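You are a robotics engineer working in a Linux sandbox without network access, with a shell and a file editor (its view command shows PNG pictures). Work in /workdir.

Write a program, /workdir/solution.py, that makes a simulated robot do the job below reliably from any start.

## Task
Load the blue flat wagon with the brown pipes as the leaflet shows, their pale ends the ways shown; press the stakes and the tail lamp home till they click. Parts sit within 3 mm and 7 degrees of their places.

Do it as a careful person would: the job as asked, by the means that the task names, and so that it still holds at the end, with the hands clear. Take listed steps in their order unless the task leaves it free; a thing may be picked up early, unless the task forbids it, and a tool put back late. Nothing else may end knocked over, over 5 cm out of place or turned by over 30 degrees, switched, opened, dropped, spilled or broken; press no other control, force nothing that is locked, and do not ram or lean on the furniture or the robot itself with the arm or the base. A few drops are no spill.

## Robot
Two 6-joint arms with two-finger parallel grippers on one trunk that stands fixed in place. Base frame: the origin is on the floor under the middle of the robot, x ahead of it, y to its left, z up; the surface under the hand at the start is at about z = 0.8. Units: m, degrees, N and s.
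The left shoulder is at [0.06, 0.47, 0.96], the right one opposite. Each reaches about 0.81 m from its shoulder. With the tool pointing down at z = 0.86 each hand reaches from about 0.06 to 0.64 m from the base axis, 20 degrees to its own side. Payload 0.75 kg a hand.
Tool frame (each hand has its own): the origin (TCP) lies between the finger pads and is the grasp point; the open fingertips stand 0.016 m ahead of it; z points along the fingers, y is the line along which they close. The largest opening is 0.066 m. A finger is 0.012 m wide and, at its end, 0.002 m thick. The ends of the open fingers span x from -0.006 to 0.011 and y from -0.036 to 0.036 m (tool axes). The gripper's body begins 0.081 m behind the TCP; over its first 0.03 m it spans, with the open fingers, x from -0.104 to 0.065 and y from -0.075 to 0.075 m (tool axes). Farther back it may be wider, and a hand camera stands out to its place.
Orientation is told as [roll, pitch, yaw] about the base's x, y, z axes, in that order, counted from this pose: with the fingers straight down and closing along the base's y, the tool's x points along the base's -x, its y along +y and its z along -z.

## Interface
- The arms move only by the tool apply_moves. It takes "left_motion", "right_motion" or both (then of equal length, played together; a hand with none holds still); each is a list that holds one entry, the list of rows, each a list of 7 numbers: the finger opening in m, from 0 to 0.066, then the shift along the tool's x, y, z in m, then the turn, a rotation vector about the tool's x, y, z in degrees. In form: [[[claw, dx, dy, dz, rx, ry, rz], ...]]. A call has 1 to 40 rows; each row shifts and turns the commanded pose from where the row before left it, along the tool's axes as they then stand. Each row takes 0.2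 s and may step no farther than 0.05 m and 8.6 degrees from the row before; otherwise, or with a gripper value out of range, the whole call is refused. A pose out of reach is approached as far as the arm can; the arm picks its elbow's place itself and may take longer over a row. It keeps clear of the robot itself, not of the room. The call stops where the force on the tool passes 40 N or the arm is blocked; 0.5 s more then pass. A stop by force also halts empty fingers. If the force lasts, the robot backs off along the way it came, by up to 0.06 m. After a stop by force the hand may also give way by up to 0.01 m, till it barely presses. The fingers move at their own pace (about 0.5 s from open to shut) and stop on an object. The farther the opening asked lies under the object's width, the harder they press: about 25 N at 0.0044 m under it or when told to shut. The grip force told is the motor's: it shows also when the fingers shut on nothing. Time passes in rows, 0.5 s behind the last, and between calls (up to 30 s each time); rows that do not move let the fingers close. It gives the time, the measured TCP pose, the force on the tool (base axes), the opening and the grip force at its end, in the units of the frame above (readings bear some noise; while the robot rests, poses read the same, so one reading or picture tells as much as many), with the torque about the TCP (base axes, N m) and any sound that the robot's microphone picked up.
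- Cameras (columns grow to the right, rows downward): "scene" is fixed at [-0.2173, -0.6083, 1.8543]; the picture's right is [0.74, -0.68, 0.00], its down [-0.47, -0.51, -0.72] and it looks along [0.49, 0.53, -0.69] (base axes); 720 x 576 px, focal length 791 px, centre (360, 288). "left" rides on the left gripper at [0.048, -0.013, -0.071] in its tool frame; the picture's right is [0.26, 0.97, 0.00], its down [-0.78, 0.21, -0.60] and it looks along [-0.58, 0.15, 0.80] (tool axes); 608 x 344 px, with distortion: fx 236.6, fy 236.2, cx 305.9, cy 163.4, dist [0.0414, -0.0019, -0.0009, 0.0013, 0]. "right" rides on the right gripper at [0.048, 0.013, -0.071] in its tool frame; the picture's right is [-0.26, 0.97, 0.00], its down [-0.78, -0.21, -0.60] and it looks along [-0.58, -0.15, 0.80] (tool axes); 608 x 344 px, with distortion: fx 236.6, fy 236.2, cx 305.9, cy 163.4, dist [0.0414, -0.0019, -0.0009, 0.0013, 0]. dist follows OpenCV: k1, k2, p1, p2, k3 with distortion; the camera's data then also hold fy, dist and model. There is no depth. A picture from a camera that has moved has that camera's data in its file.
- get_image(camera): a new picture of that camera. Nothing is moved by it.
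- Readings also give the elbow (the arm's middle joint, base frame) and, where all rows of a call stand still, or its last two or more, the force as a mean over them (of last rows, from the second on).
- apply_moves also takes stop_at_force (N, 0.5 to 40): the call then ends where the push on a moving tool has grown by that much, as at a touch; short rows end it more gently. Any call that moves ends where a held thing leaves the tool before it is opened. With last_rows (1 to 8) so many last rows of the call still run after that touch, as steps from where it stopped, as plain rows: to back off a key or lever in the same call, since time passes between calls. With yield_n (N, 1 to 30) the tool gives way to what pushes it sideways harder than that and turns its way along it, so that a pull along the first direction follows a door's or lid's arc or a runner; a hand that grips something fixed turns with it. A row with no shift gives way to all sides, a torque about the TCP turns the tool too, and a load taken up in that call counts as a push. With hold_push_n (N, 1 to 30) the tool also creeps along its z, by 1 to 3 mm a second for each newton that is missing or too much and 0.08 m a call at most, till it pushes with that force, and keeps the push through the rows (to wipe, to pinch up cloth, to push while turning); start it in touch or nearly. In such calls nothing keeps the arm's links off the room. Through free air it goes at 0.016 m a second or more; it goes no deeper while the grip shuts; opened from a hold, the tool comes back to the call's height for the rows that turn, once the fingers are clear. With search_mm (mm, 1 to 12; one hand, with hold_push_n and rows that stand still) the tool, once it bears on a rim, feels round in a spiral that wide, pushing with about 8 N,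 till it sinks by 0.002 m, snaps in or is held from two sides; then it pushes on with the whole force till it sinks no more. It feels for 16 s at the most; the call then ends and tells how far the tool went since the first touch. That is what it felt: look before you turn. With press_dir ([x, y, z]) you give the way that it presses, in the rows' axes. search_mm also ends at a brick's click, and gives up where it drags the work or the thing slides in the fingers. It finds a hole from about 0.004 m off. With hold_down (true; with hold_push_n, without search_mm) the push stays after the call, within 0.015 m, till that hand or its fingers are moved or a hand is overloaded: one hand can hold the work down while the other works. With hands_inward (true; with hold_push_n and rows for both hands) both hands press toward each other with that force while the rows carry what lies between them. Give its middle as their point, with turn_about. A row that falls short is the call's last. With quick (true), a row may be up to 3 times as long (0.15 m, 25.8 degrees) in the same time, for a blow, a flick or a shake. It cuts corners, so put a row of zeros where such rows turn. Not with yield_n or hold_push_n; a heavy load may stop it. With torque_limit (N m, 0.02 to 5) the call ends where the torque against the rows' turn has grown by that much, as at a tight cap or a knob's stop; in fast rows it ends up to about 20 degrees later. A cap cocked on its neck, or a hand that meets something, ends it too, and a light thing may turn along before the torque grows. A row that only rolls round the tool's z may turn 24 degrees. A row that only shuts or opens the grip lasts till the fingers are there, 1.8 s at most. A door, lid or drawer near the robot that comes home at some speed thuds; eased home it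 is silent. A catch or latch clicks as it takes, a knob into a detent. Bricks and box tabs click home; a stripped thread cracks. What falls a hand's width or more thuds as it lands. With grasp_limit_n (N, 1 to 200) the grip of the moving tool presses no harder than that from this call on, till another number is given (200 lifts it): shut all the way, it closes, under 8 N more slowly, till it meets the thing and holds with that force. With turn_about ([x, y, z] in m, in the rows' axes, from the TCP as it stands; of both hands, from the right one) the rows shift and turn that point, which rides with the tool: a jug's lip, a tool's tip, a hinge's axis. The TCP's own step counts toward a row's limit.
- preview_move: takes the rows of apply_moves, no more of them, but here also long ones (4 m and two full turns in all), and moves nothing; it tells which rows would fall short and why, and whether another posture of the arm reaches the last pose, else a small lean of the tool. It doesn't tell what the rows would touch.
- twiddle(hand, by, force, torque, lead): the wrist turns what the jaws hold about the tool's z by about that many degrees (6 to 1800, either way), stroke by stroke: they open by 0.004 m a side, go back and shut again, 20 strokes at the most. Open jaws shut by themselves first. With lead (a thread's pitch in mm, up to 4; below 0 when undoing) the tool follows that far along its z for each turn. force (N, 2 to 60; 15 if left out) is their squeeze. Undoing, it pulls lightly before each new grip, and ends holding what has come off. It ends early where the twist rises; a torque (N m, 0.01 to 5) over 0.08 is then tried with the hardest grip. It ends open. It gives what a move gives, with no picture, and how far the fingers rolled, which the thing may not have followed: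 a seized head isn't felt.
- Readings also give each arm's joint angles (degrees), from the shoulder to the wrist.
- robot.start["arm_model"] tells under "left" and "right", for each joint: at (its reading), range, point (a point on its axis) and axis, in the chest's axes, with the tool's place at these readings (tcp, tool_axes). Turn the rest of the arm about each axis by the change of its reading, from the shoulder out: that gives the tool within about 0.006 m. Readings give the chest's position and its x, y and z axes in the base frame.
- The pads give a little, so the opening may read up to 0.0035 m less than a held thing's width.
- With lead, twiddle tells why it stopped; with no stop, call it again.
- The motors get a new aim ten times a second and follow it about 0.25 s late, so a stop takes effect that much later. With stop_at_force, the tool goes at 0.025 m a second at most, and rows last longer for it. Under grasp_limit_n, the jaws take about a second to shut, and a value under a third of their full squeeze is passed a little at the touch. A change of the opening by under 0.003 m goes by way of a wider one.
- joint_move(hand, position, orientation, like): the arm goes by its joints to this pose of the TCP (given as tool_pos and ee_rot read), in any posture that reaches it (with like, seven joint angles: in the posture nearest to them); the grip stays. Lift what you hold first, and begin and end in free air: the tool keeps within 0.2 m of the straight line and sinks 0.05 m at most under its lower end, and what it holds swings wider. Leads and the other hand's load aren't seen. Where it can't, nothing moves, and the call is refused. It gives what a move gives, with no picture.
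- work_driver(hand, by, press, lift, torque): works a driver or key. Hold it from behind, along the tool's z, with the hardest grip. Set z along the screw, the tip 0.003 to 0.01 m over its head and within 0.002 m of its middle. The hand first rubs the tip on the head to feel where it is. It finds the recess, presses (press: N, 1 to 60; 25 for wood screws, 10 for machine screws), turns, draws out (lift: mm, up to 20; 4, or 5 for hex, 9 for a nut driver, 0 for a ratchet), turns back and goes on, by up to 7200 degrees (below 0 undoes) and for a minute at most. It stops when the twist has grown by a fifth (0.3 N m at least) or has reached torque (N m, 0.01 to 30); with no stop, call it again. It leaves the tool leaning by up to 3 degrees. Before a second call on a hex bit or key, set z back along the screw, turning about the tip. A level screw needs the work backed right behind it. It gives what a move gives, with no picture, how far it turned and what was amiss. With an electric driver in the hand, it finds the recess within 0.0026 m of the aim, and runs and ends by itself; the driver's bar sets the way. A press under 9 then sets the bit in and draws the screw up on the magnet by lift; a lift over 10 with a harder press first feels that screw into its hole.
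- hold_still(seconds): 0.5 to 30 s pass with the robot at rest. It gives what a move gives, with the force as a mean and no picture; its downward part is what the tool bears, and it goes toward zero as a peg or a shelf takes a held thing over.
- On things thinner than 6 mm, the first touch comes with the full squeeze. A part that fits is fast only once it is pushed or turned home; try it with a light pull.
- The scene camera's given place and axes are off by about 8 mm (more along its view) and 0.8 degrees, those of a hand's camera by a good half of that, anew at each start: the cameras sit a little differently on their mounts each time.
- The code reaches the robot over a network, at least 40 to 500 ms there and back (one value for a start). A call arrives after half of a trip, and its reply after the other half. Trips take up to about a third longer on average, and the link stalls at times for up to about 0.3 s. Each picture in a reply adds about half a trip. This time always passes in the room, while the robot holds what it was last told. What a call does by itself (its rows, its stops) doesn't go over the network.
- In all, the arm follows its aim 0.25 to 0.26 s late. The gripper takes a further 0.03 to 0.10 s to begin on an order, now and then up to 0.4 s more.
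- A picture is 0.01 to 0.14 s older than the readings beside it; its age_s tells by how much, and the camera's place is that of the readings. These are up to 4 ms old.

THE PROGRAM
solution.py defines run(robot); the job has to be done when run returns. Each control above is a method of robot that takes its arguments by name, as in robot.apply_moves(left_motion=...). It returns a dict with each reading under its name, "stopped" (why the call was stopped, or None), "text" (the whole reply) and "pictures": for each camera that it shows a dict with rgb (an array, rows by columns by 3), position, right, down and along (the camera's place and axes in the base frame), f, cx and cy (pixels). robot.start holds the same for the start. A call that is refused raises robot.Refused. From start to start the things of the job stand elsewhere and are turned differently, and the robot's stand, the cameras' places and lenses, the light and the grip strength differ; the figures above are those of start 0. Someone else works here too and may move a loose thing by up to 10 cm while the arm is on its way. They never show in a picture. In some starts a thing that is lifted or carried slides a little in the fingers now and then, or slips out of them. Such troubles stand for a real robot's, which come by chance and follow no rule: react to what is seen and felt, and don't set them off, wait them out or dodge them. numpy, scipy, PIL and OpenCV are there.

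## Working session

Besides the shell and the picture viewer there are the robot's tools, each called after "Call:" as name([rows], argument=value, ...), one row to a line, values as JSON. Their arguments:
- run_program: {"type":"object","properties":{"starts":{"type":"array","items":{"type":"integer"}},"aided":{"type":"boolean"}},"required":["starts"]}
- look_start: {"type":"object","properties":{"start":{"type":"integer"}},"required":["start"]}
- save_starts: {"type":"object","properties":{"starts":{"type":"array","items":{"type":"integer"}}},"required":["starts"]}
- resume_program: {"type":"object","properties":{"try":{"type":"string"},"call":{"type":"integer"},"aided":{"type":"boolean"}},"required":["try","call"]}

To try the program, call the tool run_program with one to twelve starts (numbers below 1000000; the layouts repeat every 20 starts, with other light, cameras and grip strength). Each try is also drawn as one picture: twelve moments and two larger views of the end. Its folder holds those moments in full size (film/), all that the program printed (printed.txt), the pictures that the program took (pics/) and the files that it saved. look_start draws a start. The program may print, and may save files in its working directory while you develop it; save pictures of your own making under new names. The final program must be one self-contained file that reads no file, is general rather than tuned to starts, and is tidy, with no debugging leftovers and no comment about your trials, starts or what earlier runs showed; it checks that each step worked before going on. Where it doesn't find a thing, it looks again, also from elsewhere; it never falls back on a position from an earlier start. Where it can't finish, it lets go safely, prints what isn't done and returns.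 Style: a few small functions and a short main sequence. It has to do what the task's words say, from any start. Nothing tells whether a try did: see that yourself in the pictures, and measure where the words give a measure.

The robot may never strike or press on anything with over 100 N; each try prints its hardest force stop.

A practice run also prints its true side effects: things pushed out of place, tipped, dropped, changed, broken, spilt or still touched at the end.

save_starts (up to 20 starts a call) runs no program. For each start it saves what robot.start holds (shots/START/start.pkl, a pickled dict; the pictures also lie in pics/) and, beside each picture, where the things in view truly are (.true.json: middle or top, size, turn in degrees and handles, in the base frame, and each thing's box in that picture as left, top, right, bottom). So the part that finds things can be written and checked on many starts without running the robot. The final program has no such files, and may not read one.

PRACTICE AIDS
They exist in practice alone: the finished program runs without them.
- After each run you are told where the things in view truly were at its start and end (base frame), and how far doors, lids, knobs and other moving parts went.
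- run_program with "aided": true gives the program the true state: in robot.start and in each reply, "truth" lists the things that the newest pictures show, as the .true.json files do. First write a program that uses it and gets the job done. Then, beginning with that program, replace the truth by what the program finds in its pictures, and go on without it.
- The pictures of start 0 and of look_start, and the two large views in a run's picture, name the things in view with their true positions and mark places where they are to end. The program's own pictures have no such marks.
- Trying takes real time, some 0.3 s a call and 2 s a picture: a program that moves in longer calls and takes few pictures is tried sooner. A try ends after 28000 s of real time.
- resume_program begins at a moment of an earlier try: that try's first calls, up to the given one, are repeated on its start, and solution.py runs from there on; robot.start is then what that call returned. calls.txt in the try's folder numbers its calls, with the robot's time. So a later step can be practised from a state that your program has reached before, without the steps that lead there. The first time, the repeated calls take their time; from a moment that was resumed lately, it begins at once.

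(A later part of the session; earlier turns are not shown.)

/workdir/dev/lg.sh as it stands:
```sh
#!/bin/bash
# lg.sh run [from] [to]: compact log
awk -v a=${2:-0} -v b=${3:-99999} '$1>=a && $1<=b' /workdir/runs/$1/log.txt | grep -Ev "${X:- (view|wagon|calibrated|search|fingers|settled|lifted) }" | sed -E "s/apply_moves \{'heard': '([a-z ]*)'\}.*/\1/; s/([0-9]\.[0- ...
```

```bash
cd /workdir; for s in 193 213 233 196 180; do echo == $s; X=" (view|wagon|calibrated|search|fingers|settled|lifted|inhand|local|lower|spot|route|first|way|inspect|propped|rolls|came|tow|before) " W=110 dev/lg.sh 039_start$s 60 | grep -Ev " (pinch|found (stake|lamp))"; done
```

```text
== 193
67 gripped 0 [-.52 -.55 2.15] [6.3 -3.5 -.5]
79 found pipe [135.9 -56.18 6.6] [-.12 .99 .02] 0 .9 .63 .96
79 plan pipe left askew 85.6 False [61.35 -.13 8.45] [135.9 -56.18 6.6] [-170 420 11.5] [.41 -.87 .27]
92 gripped 0 [.3 1.8 .74] [7.2 -4 -.9]
104 found pipe [141.68 -67.5 7.72] [-.07 1 0] 0 .88 .57 .96
104 plan pipe left plain 1001.65 True [0 0 0] [141.68 -67.5 7.72] [-19 0 120.8] [-0 1 -0]
== 213
67 gripped 10.4 [.01 -.91 -.38] [-5.1 2 1]
79 found pipe [115.5 -56.45 8.54] [.02 1 -0] 0 .96 .59 .96
79 plan pipe left askew 38.49 False [76.11 .51 8.71] [115.5 -56.45 8.54] [-170 420 11.5] [-0 -.9 .44]
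91 gripped 0 [2.23 -.31 .2] [7.8 -5.1 4.5]
103 found pipe [117.74 -56.1 6.55] [.04 1 .03] 0 .96 .64 .97
103 plan pipe left askew 70.91 False [62.12 .23 8.76] [117.74 -56.1 6.55] [-170 420 11.5] [.42 -.85 .31]
117 gripped 0 [-.85 .05 .42] [-.1 -.4 -2.2]
129 found pipe [125.75 -63.74 8.22] [.03 1 .01] 0 .95 .59 .97
129 plan pipe left askew 115.28 False [68.69 2.57 11.07] [125.75 -63.74 8.22] [-170 420 11.5] [-.46 .78 -.43]
139 blocked [-4.33 1.19 -18.93] [2.1 -.7 15.2]
150 found pipe [123.7 -67.36 11.15] [.03 1 -0] 0 .88 .69 .6
150 plan pipe left askew 64.25 False [68.52 .92 8.58] [123.7 -67.36 11.15] [-170 420 11.5] [.44 -.83 .34]
160 blocked [-2.05 6.28 -17.34] [-5.9 2.3 11.9]
172 found pipe [126.56 -63.5 6.6] [.02 1 .03] 0 .94 .62 .96
172 plan pipe left askew 108.71 False [59.68 1.05 11.19] [126.56 -63.5 6.6] [-170 420 11.5] [.44 -.84 .31]
182 blocked [-4.82 .12 -15.57] [-1.1 2.1 11]
194 found pipe [126.59 -63.15 6.27] [.01 1 .04] 0 .95 .64 .96
194 plan pipe left askew 93.47 False [68.84 1.37 8.7] [126.59 -63.15 6.27] [-170 420 11.5] [.49 -.83 .27]
204 blocked [-2.56 4.81 -16.9] [-7.4 3.5 11.3]
216 found pipe [126.34 -63.25 7] [.01 1 .03] 0 .95 .63 .97
216 plan pipe left askew 91.91 False [68.67 1.1 8.4] [126.34 -63.25 7] [-170 420 11.5] [.49 -.82 .3]
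226 blocked [-4.28 4.21 -17.54] [-1 .3 13.5]
238 found pipe [126.4 -63.59 6.79] [.02 1 .03] 0 .95 .63 .96
238 plan pipe left askew 94.48 False [68.67 1.19 8.92] [126.4 -63.59 6.79] [-170 420 11.5] [.47 -.82 .32]
248 blocked [-4.49 2.6 -17.18] [2.6 -1.5 13.8]
260 found pipe [126.43 -63.49 6.79] [.01 1 .03] 0 .95 .64 .97
260 plan pipe left askew 93.95 False [68.87 1.33 8.91] [126.43 -63.49 6.79] [-170 420 11.5] [.47 -.83 .3]
270 blocked [-4.43 3.98 -16.59] [1.7 -1.8 13.9]
282 found pipe [126.35 -63.15 6.8] [.01 1 .03] 0 .95 .64 .97
282 plan pipe right plain 1003.88 True [2.57 0 3.06] [126.35 -63.15 6.8] [-19 0 120.8] [-0 1 -0]
== 233
69 gripped 0 [-.05 -1.24 3.93] [10.1 -5 -.9]
81 found pipe [135.3 -60.24 10.33] [.09 1 -0] 0 .84 .57 .89
81 plan pipe left plain 1001.15 True [0 0 0] [135.3 -60.24 10.33] [-19 0 120.8] [-0 1 -0]
== 196
68 hooked [2.26 -.69 2.35] [.6 -1.5 5.2]
69 towed [-.9 .92 1.99] [4.6 5.2 -1.4]
72 plan saddle left askew 9.1 False [-39.83 .74 8.28] [76.85 -16.76 6.3] [-156 48 6] [-.13 -.99 .08]
84 gripped 13.9 [-.73 .63 -2.42] [-2.9 3.3 2.1]
== 180
67 hooked [1.79 -1.29 2.53] [6.2 -3.9 .2]
68 towed [.03 -.68 .18] [7.3 -5.8 -1.4]
81 found saddle [70.32 64.82 5.52] [-.6 .8 0] .06 .93 .64 1
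81 plan saddle right towed 26.14 False [-41.27 2.91 12.46] [52.36 -82.71 5.74] [61.36 -98.29 5.74] [-.58 .64 -
91 blocked [-2.92 3.48 1.28] [7.2 2.8 .3]
94 plan saddle left askew 16.64 False [-40.62 -.9 8.2] [70.32 64.82 5.52] [-156 20 6] [.25 -.97 .01]
110 blocked [-1.01 .71 -3.35] [-9.7 5.1 .1]
122 found saddle [70.35 64.74 5.75] [-.6 .8 -0] .03 .93 .64 .92
122 plan saddle right towed 18.56 False [-40.45 .65 13.28] [52.51 -95.18 6.03] [80.22 -79.18 6.03] [.77 .62 .1
128 SETBACK the saddle is not where it was
138 found saddle [52.39 -82.78 5.88] [-.03 1 0] .08 .86 .59 .96
138 plan saddle left askew 14.72 False [-41.15 1.15 7.29] [70.35 64.74 5.75] [-156 20 6] [-.22 -.97 .1]
156 gripped 13.6 [1.19 -.96 .59] [2.2 -2.4 1.5]
164 plan saddle right towed 29.79 False [-41.54 2.97 12.31] [52.39 -82.78 5.88] [61.39 -98.37 5.88] [-.55 .65 
175 blocked [-3.4 2.66 1.56] [10.4 3.2 -3.4]
178 plan saddle right towed 20.3 False [-40.31 .48 13.32] [52.84 -95.22 6.48] [80.56 -79.22 6.48] [.77 .61 .18
183 SETBACK the saddle is not where it was
193 found saddle [52.36 -82.63 6.02] [-.03 1 0] .07 .86 .56 .97
193 plan saddle right towed 35.12 False [-41.15 2.59 12.54] [52.36 -82.63 6.02] [60.16 -87.13 6.02] [.37 -.82 
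206 hooked [2.53 -.97 .73] [4 .6 5.9]
207 towed [-1.76 2.29 2.08] [-7.4 -4.6 1.6]
210 plan saddle right towed 27.66 False [-41.83 .32 12.75] [54.04 -85.27 5.71] [61.83 -89.77 5.71] [.63 .72 .2
221 hooked [.96 .66 -.45] [-3.4 -1.4 .9]
222 towed [-1.42 2.65 .36] [-6.3 -3.8 1.6]
225 plan saddle right towed 24.08 False [-39.5 .55 13.5] [57.7 -86.35 5.76] [65.5 -90.85 5.76] [.52 .85 .04]
235 hooked [.11 .71 -1.3] [1.5 1.3 4.4]
236 towed [-1.28 2.97 -.31] [-6.6 -3.5 2.4]
240 plan saddle right askew 21.68 False [-41.39 .15 7.13] [58.9 -87.55 5.62] [-100 48 6] [.14 -.97 .18]
251 gripped 13.6 [.73 .07 .58] [-4.5 -3.5 1.2]
```

```bash
cd /workdir; ls src old dev tools; wc -l src/*; cat build.sh; cat src/y_c.py
```

```text
dev:
a1.py
a2.py
a3.py
a4.py
a5.py
a6.py
a7.py
base.py
d1.py
d2.py
d3.py
d4.py
d5.py
d6.py
d7.py
d8.py
e1.py
e2.py
e3.py
f1.py
f2.py
g1.py
g2.py
g3.py
g4.py
g5.py
g6.py
g7.py
h1.py
h2.py
h3.py
h4.py
h5.py
j1.py
j2.py
j3.py
j4.py
j5.py
k1.py
k2.py
k3.py
kin.py
l1.py
l2.py
l3.py
l4.py
lay.py
lg.sh
lib.py
m1.py
m2.py
m3.py
m4.py
mkres.py
mv.py
n1.py
ov.py
ov2.py
p1.py
p2.py
p3.py
p4.py
p5.py
p6.py
p7.py
p8.py
plot.py
poses.pkl
poses0.pkl
poses1.pkl
q1.py
r1.py
r2.py
r3.py
r4.py
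r5.py
r6.py
s1.py
tr.py
tr2.py
trk0.py
tt.py
vis0.py
w1.py

old:
e4.py
e5.py
e6.py
exp
solution_036_dev.py
src_013
src_018
src_025
src_027
src_036
src_1224a

src:
a_geometry.py
b_vision.py
c_arm.py
d_scene.py
e_parts.py
f_motion.py
g_bench.py
h_plan.py
i_handle.py
j_main.py
x_dev.py
y_c.py

tools:
dv.py
ed.py
leaf.py
mont.py
sim.py
truth.py
   122 src/a_geometry.py
   172 src/b_vision.py
   263 src/c_arm.py
    83 src/d_scene.py
   316 src/e_parts.py
   163 src/f_motion.py
    72 src/g_bench.py
   296 src/h_plan.py
   356 src/i_handle.py
   162 src/j_main.py
    32 src/x_dev.py
    12 src/y_c.py
  2049 total
#!/bin/bash
# build.sh [experiment]: dev build; build.sh final: strips DBG lines
cd /workdir/src
if [ "$1" = final ]; then cat [a-w]_*.py | grep -v '# DBG$' > ../solution.py; else cat [a-w]_*.py x_dev.py $1 > ../solution.py; fi
python -m py_compile ../solution.py && wc -l ../solution.py

def run(robot):
    robot = Spy(robot)
    bench, steps = Bench(robot), leaflet()
    bench.get_bearings()
    bench.loose.sort(key=lambda part: norm(part.pose[:2, 3] - (70, -30)))
    global hemmed_in
    old = hemmed_in
    hemmed_in = lambda bench, steps: [p for p in old(bench, steps) if p.pose[0, 3] > 30 and p.pose[1, 3] > -160]
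    clear_away(bench, steps)
    print([(p.kind.name, p.pose[:3, 3].round().tolist()) for p in hemmed_in(bench, steps)], round(robot.t))
    bench.make_room()
```

```bash
cd /workdir; cat src/h_plan.py
```

```text
# ---------------------------------------------------------------- choosing how to hold a part

OUT_OF_REACH, AWKWARD = 1e3, 12.0
JOINT_RESERVE = np.array([3, 4, 7, 3, 4, 4])
APPROACH, TIPPED, NEARLY_SHUT = 32, 40, 0.3
PLAIN, ASKEW, TOWED = "plain", "askew", "towed"
CHANCE = np.random.default_rng(0)


def tip_hidden(arm, holds):
    """By how many degrees a stake's lower end is outside the part of the picture that the fingers leave clear."""
    x, _, z = (moved(holds, -36 * X[None])[:, 0] - arm.mount[:3, 3]).T
    return np.clip(abs(np.degrees(np.arctan2(-x, z)) - 13) - 7, 0, 12)


def mishap_costs(arm, holds):
    """Holds like those that have just failed are avoided."""
    return sum(0.5 + 1.5 * (norm(untwist(inv(hold) @ holds)) < 15) for hold in arm.failed_holds)


def hold_costs(arm, kind):
    """What speaks against each hold: the part off balance, hard to see or near the palm."""
    palm = arm.balls[arm.balls[:, 4] == 0]
    gap = (distance(moved(inv(kind.holds), palm[:, :3]), kind.solids, 60.0) - palm[:, 3]).min(1)
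    pads = (inv(kind.holds) @ PADS)[:, :3, 3]
    costs = OUT_OF_REACH * (gap < 4) + 0.03 * abs(pads[:, 0]) + 0.3 * abs(pads[:, 2])
    if kind is STAKE:
        costs += 0.5 * tip_hidden(arm, kind.holds) + 4 * (arm.name == "right")
    if kind is PIPE:
        costs += 3 * np.maximum(-kind.holds[:, 2, 0] * np.sign(kind.holds[:, 0, 0]) - 0.3, 0)
    return costs + mishap_costs(arm, kind.holds)


def tool_costs(arm, tools, openings, rise, solids, leeway=0.0, reserve=JOINT_RESERVE):
    """How awkward it is to have the tool at each pose, and on its way there and back."""
    tilt = np.degrees(np.arccos(np.clip(-tools[..., 2, 2], -1, 1)))
    costs, usable, crowding = np.square(tilt / 45), tilt < 70, np.zeros(tilt.shape)
    doubt = np.clip(np.r_[10 - arm.balls[:, 2], np.full(11, 200)] / 30, 0, 8)
    for stage, tool in enumerate([tools, shift(z=rise) @ tools, tools @ shift(z=-15), tools @ shift(z=-APPROACH)]):
        q = arm.solve(tool[usable], reserve)
        usable[usable] = reached = ~np.isnan(q[:, 0])
        q = q[reached]
        centres, radii = arm.body(q, np.broadcast_to(openings, tilt.shape)[usable])
        gaps = distance(centres, solids, 60.0) - radii - doubt
        strain = np.square(np.maximum(60 - q[:, 2], 0) / 15) + np.square(np.maximum(30 - q[:, 4], 0) / 12)
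        costs[usable] += (strain + np.square(q[:, 3] / 70) + np.square(q[:, 5] / 150)) / 2 * (stage < 2)
        crowding[usable] = np.maximum(crowding[usable], np.exp(-np.minimum(gaps, 20) / 2).sum(1) / 2)
        usable[usable] = gaps.min(1) > 0.3 - leeway
    return np.where(usable, costs + crowding, OUT_OF_REACH)


def reach_costs(arm, part, solids, holds, *slack):
    """For each hold, how awkward it is to have a part at its place, and its best pose there."""
    poses = part.pose @ part.kind.turns
    costs = tool_costs(arm, poses[:, None] @ inv(holds), part.opening(), part.rise(), solids, *slack)
    return costs.min(0), poses[costs.argmin(0)]


def reaches(arms, part, solids):
    return [reach_costs(arm, part, solids, part.kind.holds) for arm in arms]


@dataclass(eq=False)
class Move:
    """One arm takes a part, which it thinks of as being at `source`, and puts it at `target`."""
    cost: float
    arm: Arm
    part: Part
    hold: np.ndarray
    source: np.ndarray
    target: Part
    opening: float
    manner: str = PLAIN


def best_move(arms, part, picks, target, places):
    moves = []
    for arm, (pick, sources), (place, _) in zip(arms, picks, places):
        costs = pick + place + hold_costs(arm, part.kind)
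        best = costs.argmin()
        moves.append(Move(costs[best], arm, part, part.kind.holds[best], sources[best], target, part.opening()))
    return min(moves, key=lambda move: move.cost)


def layovers(part, solids, count=8):
    """Free places where a part can be put down and taken up anew."""
    kind, is_lying = part.kind, not part.is_standing()
    x, y, yaw = combinations(range(-170, -84, 14), [*range(-120, 71, 14), 420, 500], range(0, 360, 30))
    fitting = {STAKE: is_lying & (yaw < 180), PIPE: yaw == 90, SADDLE: yaw < 180, LAMP: is_lying | (yaw == 0)}[kind]
    poses = shift(x, y) @ spin("z", yaw) @ kind.rests[-1]
    if kind is LAMP:
        poses[yaw == 0] = (shift(x, y) @ kind.rests[0])[yaw == 0]
    poses = poses[fitting]
    if kind is PIPE:
        poses = np.concatenate([shift(*np.transpose(CRADLES), 16) @ spin("z", 90), poses])
    centres = moved(poses, kind.balls[:, :3])
    gaps = (distance(centres, [solid for solid in solids if solid not in GROUND]) - kind.balls[:, 3]).min(1)
    free = (gaps > 10) & (centres[..., 0] - kind.balls[:, 3] > BOARD[0][0]).all(1)
    chosen = []
    for pose in poses[free][np.argsort(-np.minimum(gaps[free], 22), kind="stable")]:
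        if all(norm((pose - other)[:3, 3]) + 60 * norm((pose - other)[:3, 0]) > 45 for other in chosen):
            chosen.append(pose)
    return [Part(kind, pose @ turn) for pose in chosen[:count] for turn in HALF_TURN[:1 + (kind is PIPE)]]


def squared(kind, holds):
    """Holds as they become when the pads shut and turn the part flat to them."""
    across = holds[:, :3, :3] @ np.vstack([kind.turns[:, :3, 1], Z, -Z]).T
    nearest = across[np.arange(len(holds)), :, across[:, 1].argmax(1)]
    turns = unit(np.cross(nearest, Y)) * np.degrees(np.arccos(np.minimum(nearest[:, 1:2], 1)))
    return PADS @ twist(np.c_[0 * turns, turns]) @ inv(PADS) @ holds


def pinch_poses(part, settings):
    place, heading, roll, lean, depth = settings.T
    return (shift(*moved(part.pose, np.outer(place, X)).T) @ spin("z", heading) @ spin("x", roll)
            @ spin("y", 180 + lean) @ shift(-3.6, 0, -depth))


def pinches(part, settings):
    """Tool poses that meet a part askew, the opening that each needs, and how unsure its hold is."""
    tools, (place, _, roll, _, depth) = pinch_poses(part, settings), settings.T
    x, y, z = np.moveaxis(moved(inv(tools) @ part.pose, part.kind.skin), -1, 0)
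    low, high = finger_section(z)[:2]
    inside = np.minimum(np.minimum(x - low, high - x), 15 - z)
    sides = [(np.where(chosen, y, 20).min(1), np.where(chosen, y, -20).max(1))
             for chosen in (inside > -2, (inside > 2) & (z > -8), (inside > 4) & (z > -8))]
    width, gripped, well_gripped = np.diff(sides, axis=1)[:, 0]
    brushing = np.clip(7 * tools[:, 2, 1], -2.8, 2.8) * (part.kind is PIPE)  # the lower finger may roll a pipe aside
    tools = tools @ shift(y=np.mean(sides[0], 0) + brushing)
    tips = moved(tools, np.array([(3.6, 0, 16)]))[:, 0, 2] - 4.8 * abs(tools[:, 2, 0]) - (width / 2 + 4) * abs(tools[:, 2, 1])
    skew = tools[:, :3, 1] @ part.pose[:3, 0]
    shortfalls = [part.width() - gripped, 2 * (0.7 - tips), (part.roll() > TIPPED) * (15.5 - depth),
                  (part.kind is not SADDLE) * (depth - 14.5), (abs(place) - 69) / 2, (part.kind is PIPE) * abs(skew) / 0.1]
    doubts = ((skew / 0.38) ** 4 + np.square(roll / 20) + np.square(width - gripped) / 6
              + np.clip(part.width() - well_gripped, 0, 4) + np.square(np.maximum(shortfalls, 0)).sum(0))
    return tools, abs(width) + 5, doubts


def finger_skin():
    """Points on the outer faces of the shut fingers."""
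    z, share, side = combinations(np.arange(-62, 0, 2.5), np.linspace(-0.2, 1.2, 8), (-1, 1))
    low, high, inner, outer = finger_section(z)
    is_outer = abs(share - 0.5) < 0.6
    return np.c_[low + (high - low) * np.clip(share, 0, 1), side * np.where(is_outer, outer, (inner + outer) / 2), z]


def tight_costs(arm, tools, openings, part, solids):
    """Tool costs where room is short: board and leaflet may be grazed, but a light push tips the wagon."""
    grazed = {GROUND[0]: GROUND[0].at(shift(z=-4)), LEAFLET: LEAFLET.at(shift(y=7))}
    costs = tool_costs(arm, tools, openings, part.rise(), [grazed.get(solid, solid) for solid in solids], 9)
    usable, skin = costs < OUT_OF_REACH, finger_skin()
    skin = skin + np.multiply.outer(np.broadcast_to(openings, costs.shape)[usable] / 2, np.sign(skin) * Y)
    for weight, things in ((10, WAGON), (4, CHOCKS)):
        costs[usable] += weight * np.exp(-distance(moved(tools[usable], skin), things, 12.0).min(1) / 1.5)
    return costs


def best_pinches(arm, part, solids, count=6000, spreads=(6, 5, 4, 3, 2, 1.5, 1, 0)):
    """Costs, holds and openings of good pinches, found by trying many and varying the best."""
    kind = part.kind
    settings = (0, 0, 0, 0, 13.5) + (kind.skin[:, 0].max(), 180, 36, 60, 5) * CHANCE.uniform(-1, 1, (100 * count, 5))
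    tools = pinch_poses(part, settings)
    usable = (abs(tools[:, :3, 1] @ part.pose[:3, 0]) < 0.7) & ~np.isnan(arm.solve(tools, JOINT_RESERVE)[:, 0])
    if not usable.any():
        return np.array([OUT_OF_REACH]), kind.holds[:1], [WIDE_OPEN]
    settings = settings[usable][:4 * count]
    settings = settings[np.argsort(pinches(part, settings)[2])[:count]]
    for spread in spreads:
        tools, openings, doubts = pinches(part, settings)
        holds = inv(tools) @ part.pose
        overhead = distance(moved(tools @ squared(kind, holds), kind.balls[:, :3]) + 38 * Z, solids)
        costs = doubts + np.maximum(9 - overhead, 0).sum(1) / 8 + tight_costs(arm, tools, openings, part, solids)
        best = np.argsort(costs + mishap_costs(arm, holds))[:count // 100]
        changes = spread * np.array([0.6, 1.5, 1, 1, 0.3]) * CHANCE.normal(size=(25, len(best), 5))
        settings = np.vstack([settings[best], *(settings[best] + changes)])
    note("pinch", arm.name, costs[best[0]], doubts[best[0]], settings[0], openings[best[0]], np.degrees(np.arcsin(tools[best[0], :3, 1] @ part.pose[:3, 0])), overhead[best[0]].min()) if count > 5000 else None  # DBG
    return costs[best], holds[best], openings[best]


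def dig_out(bench, part, solids, extra, is_wary=True):
    """The best move that pinches a hemmed-in or fallen part askew and puts it in the open."""
    moves, leeway = [], 3.5 if part.roll() > TIPPED else 1.5
    picks = [best_pinches(arm, part, solids) for arm in bench.arms]
    for spot in layovers(part, solids + bench.clutter, 40):
        later = least_effort(bench, spot, solids + extra) + abs(spot.pose[1, 3]) / 300
        for (arm, (costs, holds, openings)), target in itertools.product(zip(bench.arms, picks), tipping(part, spot)):
            totals = costs + later + reach_costs(arm, target, solids, squared(part.kind, holds), leeway)[0]
            totals += is_wary * mishap_costs(arm, holds)
            best = totals.argmin()
            moves.append(Move(totals[best], arm, part, holds[best], part.pose, target, openings[best], ASKEW))
    return min(moves, key=lambda move: move.cost, default=None)


def hooks(arm, part, solids, count=60000):
    """Costs and tool poses of good ways to set a corner of the fingertips into a saddle's eye."""
    end, way = CHANCE.choice((-1, 1), (2, count))
    heading, roll, lean = CHANCE.uniform((-180, -35, 16), (180, 35, 50), (count, 3)).T
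    settings = np.c_[38 * end, heading, roll, way * lean, np.full(count, 16)]
    tools = shift(z=5) @ pinch_poses(part, settings) @ shift(x=3.2 * way)
    doubts = np.square(roll / 30) + np.square(np.maximum(24 - lean, 0) / 8) + mishap_costs(arm, inv(tools) @ part.pose)
    costs = doubts + tight_costs(arm, tools, NEARLY_SHUT, part, solids) / 2
    best = np.argsort(costs)[:300]
    return costs[best], tools[best]


def can_slide(part, spot, solids):
    centres = np.linspace(part.balls(), spot.balls(), 6)[..., :3]
    gaps = distance(centres, [solid for solid in solids if solid is not GROUND[0]]).min(1)
    return gaps.min() > min(gaps[0] - 0.5, 6) and BOARD[0][0] + 12 < spot.pose[0, 3] < BOARD[0][1] - 12


def tow_away(bench, part, solids, extra):
    """The best move that draws a saddle by one of its eyes to where it can be pinched."""
    steps = [shift(*length * spin("z", angle)[:3, 0]) for length in (9, 18, 32, 50) for angle in range(0, 360, 30)]
    least, best = OUT_OF_REACH, None
    for arm in bench.arms:
        costs, tools = hooks(arm, part, solids)
        for step in steps if costs.min() < AWKWARD else ():
            spot, eyes = Part(SADDLE, step @ part.pose), tools[:, 0, 3] + 16 * tools[:, 0, 2] + max(step[0, 3], 0)
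            on_the_way = [tight_costs(arm, via @ tools, NEARLY_SHUT, part, solids) for via in np.linspace(np.eye(4), step, 5)[1:]]
            totals = costs + np.max(on_the_way, 0) / 2 + OUT_OF_REACH * (eyes > BOARD[0][1] - 4) + norm(step[:3, 3]) / 40
            if can_slide(part, spot, solids) and totals.min() < min(least, AWKWARD):
                later = min(best_pinches(other, spot, solids, 1500, (6, 4, 2, 0))[0].min() for other in bench.arms)
                if totals.min() + later < least:
                    least, hold = totals.min() + later, inv(tools[totals.argmin()]) @ part.pose
                    best = Move(totals.min(), arm, part, hold, part.pose, spot, NEARLY_SHUT, TOWED)
    later = best and dig_out(bench, best.target, solids, extra, False)
    if later:
        note("tow", best.arm.name, least, best.cost, later.cost, (best.target.pose - part.pose)[:2, 3])  # DBG
        best.cost += later.cost + AWKWARD / 3
        return best
    return None


def tipping(part, spot):
    """How a part is put on a spot: a saddle on its side or back goes on its edge, to fall a quarter turn."""
    if part.roll() < TIPPED:
        return [spot]
    roll, rise = (43, 3) if part.roll() < 135 else (125, 3.5)
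    return [Part(SADDLE, shift(z=rise) @ spot.pose @ spin("x", way * roll)) for way in (-1, 1)]


def least_effort(bench, part, solids):
    return min(costs.min() for costs, _ in reaches(bench.arms, part, solids))


def plan(bench, parts, home, coming=()):
    """The first move of the cheapest way to bring one of the parts home, by a layover if need be.

    `coming` are the parts that will be on the wagon by the time this one goes there.
    """
    arms, kind = bench.arms, home.kind
    extra = [solid for part in coming for solid in part.solids()]
    at_home = reaches(arms, home, bench.solids(parts[0] if len(parts) == 1 else None) + extra)
    if kind is LAMP:  # the left hand would have to lean close over the pipes
        at_home[0][0][:] += AWKWARD
    moves = [best_move(arms, part, reaches(arms, part, bench.solids(part) + extra), home, at_home) for part in parts]
    best = min(moves, key=lambda move: move.cost)
    least = best.cost
    if least > AWKWARD:
        at_parts = [reaches(arms, part, bench.solids(part)) for part in parts]
        solids = bench.solids(parts[0] if len(parts) == 1 else None)
        spots = layovers(min(parts, key=Part.is_standing), solids + bench.clutter, 8 if kind in (PIPE, SADDLE) else 16)
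        if kind is PIPE and home.pose[0, 3] > 0 and not coming:
            spots.append(Part(kind, shift(x=-2 * home.pose[0, 3]) @ home.pose))
        for spot in spots:
            at_spot = reaches(arms, spot, solids)
            second = best_move(arms, spot, reaches(arms, spot, solids + extra) if coming else at_spot, home, at_home)
            for part, at_part in zip(parts, at_parts):
                first = best_move(arms, part, at_part, spot, at_spot)
                if first.cost + second.cost + 3 < least:
                    least, best = first.cost + second.cost + 3, first
    if least > 2 * AWKWARD:
        for part, way_out in itertools.product(parts, (dig_out, tow_away)):
            if way_out is dig_out or kind is SADDLE and part.roll() < TIPPED and not part.is_on_wagon() and least > 13:
                move = way_out(bench, part, bench.solids(part), extra)
                if move and move.cost + AWKWARD / 3 < least:
                    least, best = move.cost + AWKWARD / 3, move
    note("plan", kind.name, best.arm.name, best.manner, least, best.target is home, (inv(best.hold) @ PADS)[:3, 3], best.source[:3, 3], best.target.pose[:3, 3], inv(best.hold)[:3, 1])  # DBG
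    if least >= OUT_OF_REACH:
        raise Setback(f"no {kind.name} can be brought to its place")
    return best


def leaflet():
    """The parts at their places on the wagon, in the order of the leaflet's steps."""
    steps = [Part(STAKE, shift(x, y, STAKE_TOP - 40) @ UPRIGHT) for x, y in SOCKETS]
    for layer, pale_way in enumerate((-90, 90, -90)):
        height = 67.6 + 26.6 * layer
        steps += [Part(PIPE, shift(x, 0, height) @ spin("z", pale_way)) for x in (19, -19)]
        if layer < 2:
            steps += [Part(SADDLE, shift(0, y, height + 16.5)) for y in (-42, 42)]
    return steps + [Part(LAMP, shift(*PIN, DECK + 13) @ UPRIGHT)]
```

```bash
cd /workdir; cat src/i_handle.py
```

```text
# ---------------------------------------------------------------- taking and placing

IN_PADS, GENTLE = np.array([1, 0, 1, 0, 1, 0]), 6


def glide(arm, *tools, step=4.0, touching=False):
    """Takes the tool through poses along straight lines."""
    legs = [straight(arm, start, end, step) for start, end in zip((arm.tool(), *tools), tools)]
    arm.follow(np.vstack(legs), touching)


def is_holding(arm, kind):
    return kind.width - 4.5 < arm.width < kind.width + 7 and arm.opening == 0


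def clearest_view(arm, part, options, solids):
    """The picture that shows most of a part; an option is a posture, an opening and a cost."""
    view = copy.deepcopy(arm.last_view)

    def worth(option):
        view.q, view.width, cost = option
        arm.locate(view)
        return part.edges(view, solids, np.eye(4))[1] - cost

    if not options:
        raise Setback(f"the {part.kind.name} cannot be looked at")
    q, opening, _ = max(options, key=worth)
    travel(arm, q, solids + part.solids())
    arm.grip(opening)
    return arm.look()


def near_views(arm, move, solids):
    """Ways to look at a part from near the place where the fingers go in."""
    options = []
    for opening, back, rise in itertools.product((WIDE_OPEN, move.opening), (90, 60, 32), (0, 35, 80)):
        q = arm.solve(shift(z=rise) @ move.source @ inv(move.hold) @ shift(z=-back))
        if not np.isnan(q[0]) and min(clearance(arm, q, solids, width) for width in (opening, arm.opening)) > 5:
            options.append((q, opening, 0.004 * (rise + abs(back - 80))))
    return options


def far_views(arm, part, solids):
    q, tilt = viewpoints(arm, part.pose[:3, 3], (150, 190, 230), solids)
    return [(q[k], arm.opening, tilt[k] / 200 + norm(q[k] - arm.q) / 600) for k in CHANCE.permutation(len(q))[:120]]


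def look_closely(move, part, solids):
    """Fits a part that is about to be taken; where much of it is hidden, from two sides."""
    arm, spread, everything = move.arm, (2.5, 2.5, 0.7, 0.7, 0.7, 2.5), solids + part.solids()
    views = [clearest_view(arm, part, near_views(arm, move, everything) or far_views(arm, part, everything), solids)]
    fit = fit_resting(views, part, spread, solids)
    if fit.seen < 0.6 and part.kind is SADDLE:
        note("first", (fit.pose - part.pose)[:3, 3], fit.share, fit.seen)  # DBG
        with contextlib.suppress(Setback):
            views.append(clearest_view(arm, part, far_views(arm, part, everything), solids))
            fit = fit_resting(views, part, spread, solids)
    note("before", part.kind.name, (fit.pose - part.pose)[:3, 3], fit.share, fit.seen)  # DBG
    note("overlay", views[-1].number, part.kind.name, fit.pose, None)  # DBG
    return fit


def approach(bench, move):
    """Looks at the part from close by and goes up to it; returns the part as seen and the tool's pose at it."""
    arm, kind, solids = move.arm, move.part.kind, bench.solids(move.part)
    part = Part(kind, move.source)
    fit = look_closely(move, part, solids)
    if fit.share < 0.4 and not part.is_on_wagon():
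        bench.loose.remove(move.part)
        raise Setback(f"the {kind.name} is not where it was")
    part.pose = move.part.pose = fit.pose
    if part.pose[:3, 0] @ move.source[:3, 0] < 0:
        raise Setback("the pipe lies the other way round")
    tool = part.pose @ inv(move.hold)
    arm.grip(move.opening)
    travel(arm, arm.solve(tool @ shift(z=-APPROACH)), solids + part.solids(), 8)
    bench.loose.remove(move.part)
    return part, tool


def tow(bench, move):
    """Sets the fingertips into a saddle's eye and draws it over the board."""
    arm, (part, tool) = move.arm, approach(bench, move)
    step = shift(*(move.target.pose - part.pose)[:2, 3])
    if come_to(arm, shift(z=5) @ tool):
        glide(arm, shift(z=-2.5) @ tool, step=1.5, touching=True)
        note("hooked", (arm.tool() - tool)[:3, 3], arm.force)  # DBG
        resting = shift(z=(arm.tool() - tool)[2, 3] - 0.6) @ tool
        glide(arm, resting, step @ resting, step=1.5, touching=True)
        note("towed", (arm.tool() - step @ tool)[:3, 3], arm.force)  # DBG
    glide(arm, shift(z=8) @ arm.tool(), shift(z=8) @ arm.tool() @ shift(z=-APPROACH), step=3, touching=True)
    arm.failed_holds.append(move.hold)


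def take(bench, move):
    """Grips a part and notes how it sits in the fingers."""
    arm, kind, (part, tool) = move.arm, move.part.kind, approach(bench, move)
    if come_to(arm, tool):
        arm.grip(0, GENTLE if move.manner is ASKEW else FULL_SQUEEZE)
        note("gripped", arm.width, (arm.tool() @ PADS - tool @ PADS)[:3, 3], arm.force)  # DBG
    if not is_holding(arm, kind):
        release(arm, part)
        raise Setback(f"the fingers did not get the {kind.name}")
    offset = untwist(inv(arm.tool() @ PADS) @ part.pose @ inv(move.hold) @ PADS)
    arm.hold = squared(kind, PADS @ twist([offset * IN_PADS]) @ inv(PADS) @ move.hold)[0]
    arm.load, arm.unturned = Part(kind, arm.hold), Part(kind, inv(arm.tool()) @ part.pose)
    if kind is PIPE:
        arm.grip(0)


def come_to(arm, tool):
    """Brings the pads exactly to their place, unless something is in the way."""
    glide(arm, tool @ shift(z=-26), tool @ shift(z=-1.5))
    aim = tool
    for attempt, (enough, too_far) in enumerate(((1.2, np.inf), (1.2, 7), (1.4, 6), (1.8, 5), (2.5, 4.5), (3.5, 3.5))):
        left = ((tool - arm.tool()) @ PADS)[:3, 3]
        if norm(left) <= enough:
            break
        if norm(left) > too_far:
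            note("blocked", left, arm.force)  # DBG
            return False
        aim = shift(*0.5 * (attempt > 0) * np.clip(left, -2.5, 2.5)) @ aim
        glide(arm, aim, touching=attempt > 0 or norm(left) > 3)
    if norm((aim - tool)[:3, 3]) > 1.5:  # or the hand would spring past its place as the fingers shut
        glide(arm, tool, touching=True)
    note("came", attempt, left, ((tool - arm.tool()) @ PADS)[:3, 3])  # DBG
    return True


def lift(arm, part, solids):
    """Lifts the load clear; from the board it is first drawn away from what it could catch on."""
    tool, balls, things = arm.tool(), arm.load_balls(), [solid for solid in solids if solid not in GROUND]
    gap = (distance(moved(shift(z=(8, 24, 40)) @ tool, balls[:, :3]), things) - balls[:, 3]).min()
    if gap > 9 or part.is_on_wagon() or part.is_standing():
        return glide(arm, shift(z=part.rise()) @ tool, step=6)
    pads = shift(*(tool @ PADS)[:3, 3])
    changes = np.linspace(0, 1, 1200)[:, None] * (18, 22, 0, 0, 0, 16) * CHANCE.normal(size=(1200, 6))
    tools = np.stack([shift(z=height) @ pads @ twist(share * changes) @ inv(pads) @ tool
                      for share, height in ((0.2, 5), (0.6, 7), (1, 8), (1, 22), (1, 36), (1, 50))], 1)
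    q = arm.solve(tools)
    usable = ~np.isnan(q).any((1, 2)) | ~changes.any(1)
    changes, tools, (centres, radii) = changes[usable], tools[usable], arm.body(np.nan_to_num(q[usable]), arm.width)
    hand_gaps = (distance(centres, solids, 60.0) - radii).min(2)
    load_gaps = (distance(moved(tools, balls[:, :3]), things) - balls[:, 3]).min(2)
    costs = (np.exp(1 - hand_gaps / 2).sum(1) + np.exp(1.5 - load_gaps / 3.5) @ (0, 0.1, 0.3, 1, 1, 1)
             + norm(changes) / 40)
    note("way out", changes[costs.argmin()], costs.min(), costs[0], hand_gaps[costs.argmin()], load_gaps[costs.argmin()])  # DBG
    best = costs.argmin()
    if load_gaps[best, 3:].min() < 1:
        glide(arm, shift(z=-7) @ tools[best, 2], step=3, touching=True)
        release(arm, part)
        raise Setback(f"the {part.kind.name} could only be drawn aside")
    glide(arm, *tools[best, [0, 2, 5]], step=3, touching=True)


def release(arm, part):
    """Takes the pressure off, opens the fingers and backs away."""
    arm.follow(arm.q[None], touching=True)
    arm.grip(max(part.opening(), arm.width + 6))
    arm.load = None
    path = straight(arm, arm.tool(), arm.tool() @ shift(z=-APPROACH))
    arm.follow(np.vstack([arm.q, path[~np.isnan(path[:, 0])]]))


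def see_load(arm, view, solids):
    """Fits the load's pose in the fingers, allowing that it may have slid."""
    kind, tool = arm.load.kind, arm.tool(view.q)
    arm.locate(view, [arm.side])

    def fit_from(along, across, turn, spread):
        pose = tool @ PADS @ spin("y", turn) @ inv(PADS) @ arm.hold @ shift(along, 0, across)
        return fit_part([view], Part(kind, pose), tool @ PADS, spread, solids)

    fit = fit_from(0, 0, 0, (1, 0.3, 1, 0.4, 0.4 if kind is LAMP else 1.5, 0.4))
    slides = list(itertools.product((0, -7, 7), (0, -6, 6), (0, -10, 10)))
    if fit.share < 0.45:
        slides += itertools.product((-39, -31, -23, -15, 15, 23, 31, 39), [0], (0, -10, 10))
    slid = max((fit_from(*slide, (3, 0.3, 3, 0.4, 6, 0.4)) for slide in slides), key=lambda fit: fit.merit + fit.support)
    show = lambda f: untwist(inv(PADS) @ inv(tool) @ f.pose @ inv(arm.hold) @ PADS)[::2]  # DBG
    note("inhand", show(fit), fit.share, fit.support, fit.merit, "slid", show(slid), slid.share, slid.support, slid.merit)  # DBG
    if min(slid.merit - fit.merit, slid.support - fit.support) > 6 and slid.share > 0.36:
        fit, arm.hold = slid, inv(tool) @ slid.pose
    arm.load.pose, arm.unturned = inv(tool) @ fit.pose, None
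    arm.locate(view)
    return Part(kind, fit.pose)


def see_wagon(bench, view, solids):
    """Where the wagon seems to be in a picture that also shows further solids."""
    stakes = [other for other in bench.loaded if other.kind is STAKE]
    fit = fit_wagon(view, bench.solids() + solids, (1, 1, 1, 0.3, 0.3, 0.3), blurs=FINE, stakes=stakes)
    note("local", untwist(fit.pose), fit.support, fit.share)  # DBG
    return fit.pose


def fitting(bench, arm, target):
    """The target, turned as suits the way that the load sits in the fingers."""
    (cost,), (pose,) = reach_costs(arm, target, bench.solids(), arm.load.pose[None], 2.5, 0.4 * JOINT_RESERVE)
    if cost >= OUT_OF_REACH:
        raise Setback(f"the {target.kind.name} does not sit right in the fingers")
    return Part(target.kind, pose)


def sight(bench, arm, target):
    """Sees the load in the fingers; returns the pose that a target seems to have from here."""
    if not is_holding(arm, arm.load.kind):
        raise Setback(f"the {arm.load.kind.name} has slipped out of the fingers")
    view, hold = arm.look(), arm.hold
    held = see_load(arm, view, bench.solids())
    if arm.hold is not hold:
        fitting(bench, arm, target)
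    wagon = see_wagon(bench, view, held.solids())
    note("overlay", view.number, held.kind.name, held.pose, wagon)  # DBG
    return wagon @ target.pose


def miss(arm, goal):
    """How far the load is from a pose, with the height taken at its higher end."""
    ends = arm.load.kind.balls[[0, -1], :3]
    offsets = moved(arm.tool() @ arm.load.pose, ends) - moved(goal, ends)
    return np.r_[offsets[:, :2].mean(0), offsets[:, 2].max()]


def lower(arm, goal, *heights, step=2.0, touching=True):
    glide(arm, *[shift(z=height) @ goal @ inv(arm.load.pose) for height in heights], step=step, touching=touching)
    note("lower", heights, miss(arm, goal), arm.force)  # DBG
    return miss(arm, goal)


def rub(arm, goal, height):
    """Rubs the load in small circles over what it has caught on, so that it drops in where it can."""
    radii, angles = np.linspace(0.6, 1.8, 36), np.linspace(0, 1080, 36)
    offsets = shift(*(radii[:, None] * spin("z", angles)[:, :3, 0] + height * Z).T)
    arm.follow(arm.solve(offsets @ goal @ inv(arm.load.pose)), touching=True)
    return lower(arm, goal, height)


def feed_in(arm, aim, gate, seat):
    """Lowers the load past the height where it meets a hole or a pin, trying a little aside where it catches.

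    `aim` sights the pose it is to get; `seat` takes it the rest of the way and tells whether it is home.
    """
    goal, left = aim(), np.zeros(3)
    for attempt in range(12):
        lower(arm, goal, gate + 7, step=3, touching=False)
        x, y, yaw = CHANCE.normal(size=3) * np.clip(0.25 * (attempt - 1), 0, 0.8) - np.clip(left, -2, 2) * (0.5, 0.5, 0)
        goal = aim()
        goal = shift(*goal[:3, 3] + (x, y, 0)) @ spin("z", 0.5 * yaw) @ shift(*-goal[:3, 3]) @ goal
        left = lower(arm, goal, gate + 4, gate - 8, step=1.2)
        height = left[2]
        if height > gate - 3.5 and attempt > 1 and arm.load.kind is not STAKE:
            height = rub(arm, goal, gate - 8)[2]
        if height < gate - 3.5 and seat(arm, goal):
            return
    raise Setback(f"the {arm.load.kind.name} does not go in")


def set_down(arm, goal):
    return lower(arm, goal, 3, -2)[2] < 4


def press_home(arm, goal):
    for height in (-1, -4, -7, -11):
        if not arm.has_clicked and miss(arm, goal)[2] < 7.5:
            lower(arm, goal, height)
    return arm.has_clicked


def slide(arm, length):
    """Moves a pipe along its grooves until the readings show that it has gone that far."""
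    goal = aim = shift(y=length, z=0.7) @ arm.tool()
    for attempt in range(5):
        left = ((goal - arm.tool()) @ PADS)[1, 3]
        if abs(left) < 0.5:
            break
        aim = shift(y=np.clip(left, -1.5, 1.5) * (attempt > 0)) @ aim
        glide(arm, aim, step=1.5, touching=True)
        note("slide", length, ((goal - arm.tool()) @ PADS)[:3, 3], arm.force)  # DBG


def lay_pipe(bench, arm, target):
    lower(arm, sight(bench, arm, target), 20, step=3, touching=False)
    goal = sight(bench, arm, target)
    if lower(arm, goal, 6)[2] < 9:
        lower(arm, goal, -0.5)
    if miss(arm, goal)[2] > 17:
        raise Setback("the pipe does not go in")
    slide(arm, -miss(arm, goal)[1])


def put(bench, arm, target):
    """Puts the load down and lets go of it."""
    target, arm.has_clicked = fitting(bench, arm, target), False
    travel(arm, arm.solve(shift(z=target.rise()) @ target.pose @ inv(arm.load.pose)), bench.solids())
    if not target.is_on_wagon():
        lower(arm, target.pose, 10, -0.5)
    elif target.kind is PIPE:
        lay_pipe(bench, arm, target)
    elif target.kind is SADDLE:
        feed_in(arm, lambda: sight(bench, arm, target), STAKE_TOP + 4 - target.pose[2, 3], set_down)
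    else:
        feed_in(arm, lambda: sight(bench, arm, target), SOCKET_TOP - DECK - 0.5, press_home)
    release(arm, target)


def let_go(bench, arm):
    """Lets go of the load just above a free place on the board, however it sits in the fingers."""
    balls = np.vstack([arm.load_balls(), (3.5, 0, 10, 7)])
    spots = [spot.pose[:2, 3] for spot in layovers(Part(SADDLE, np.eye(4)), bench.solids() + bench.clutter)] or [(-130, -30)]
    tools = shift(*np.transpose(spots), 1 + (balls[:, 2] + balls[:, 3]).max())[:, None] @ headings(PIPE)[::6] @ spin("y", 180)
    tools = tools.reshape(-1, 4, 4)
    q = arm.solve(tools, JOINT_RESERVE)
    gaps = clearance(arm, np.nan_to_num(q), [solid for solid in bench.solids() if solid not in GROUND])
    tool = tools[np.where(np.isnan(q[:, 0]), -np.inf, gaps).argmax()]
    travel(arm, arm.solve(shift(z=30) @ tool), bench.solids())
    glide(arm, tool, touching=True)
    release(arm, arm.load)


def check_spot(bench, move):
    """Makes sure that nothing has come to lie where a part is to be put down on the board."""
    arm, spot = move.arm, move.target
    colours = ColourMap(look_at(arm, spot.pose[:3, 3], (190, 230), bench.solids()), arm.tint, bench.solids())
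    points = moved(spot.pose, spot.kind.skin)
    names = ["brown", "yellow", "red"] + ["wood"] * int(distance(points, GROUND[1:]).min() > 5)
    points = points[distance(points, move.part.solids()) > 25]
    covered = sum(evidence([colours], name, points) for name in names) > 0.5
    note("spot", covered.sum(), len(points))  # DBG
    if covered.sum() > 8:
        bench.clutter += spot.solids()
        bench.loose = [part for part in bench.loose if norm((part.pose - spot.pose)[:3, 3]) > 160]
        raise Setback(f"something lies where the {spot.kind.name} was to be put down")


def inspect(bench, arm, target):
    """A part as a steep picture shows it, or None if neither arm sees it at its place."""
    is_pipe = target.kind is PIPE
    point, lengths = moved(target.pose, 50 * is_pipe * X[None])[0], (150, 190)

    def effort(viewer):
        return steepest_viewpoint(viewer, point, lengths, bench.solids() + target.solids())[0] + 8 * (viewer is not arm)

    for viewer in sorted(bench.arms, key=effort):
        with contextlib.suppress(Setback):
            bench.make_room(viewer, target.solids())
            view = look_at(viewer, point, lengths, bench.solids() + target.solids())
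            held = Part(STAKE, viewer.tool() @ viewer.load.pose).solids() if viewer.load else []
            wagon = see_wagon(bench, view, target.solids() + held)
            solids = [solid.at(wagon) for solid in bench.solids()] + held
            fit = fit_resting([view], Part(target.kind, wagon @ target.pose), (2, 2.5, 1, 1, 1, 2), solids, range(-24, 25, 6))
            note("inspect", viewer.name, target.kind.name, (inv(wagon) @ fit.pose - target.pose)[:3, 3], (inv(wagon) @ fit.pose - target.pose)[:3, 0] * 57, fit.share, fit.seen)  # DBG
            note("overlay", view.number, target.kind.name, fit.pose, wagon)  # DBG
            if fit.share > 0.35 and fit.seen > 0.25:
                return Part(target.kind, inv(wagon) @ fit.pose)
    return None
```

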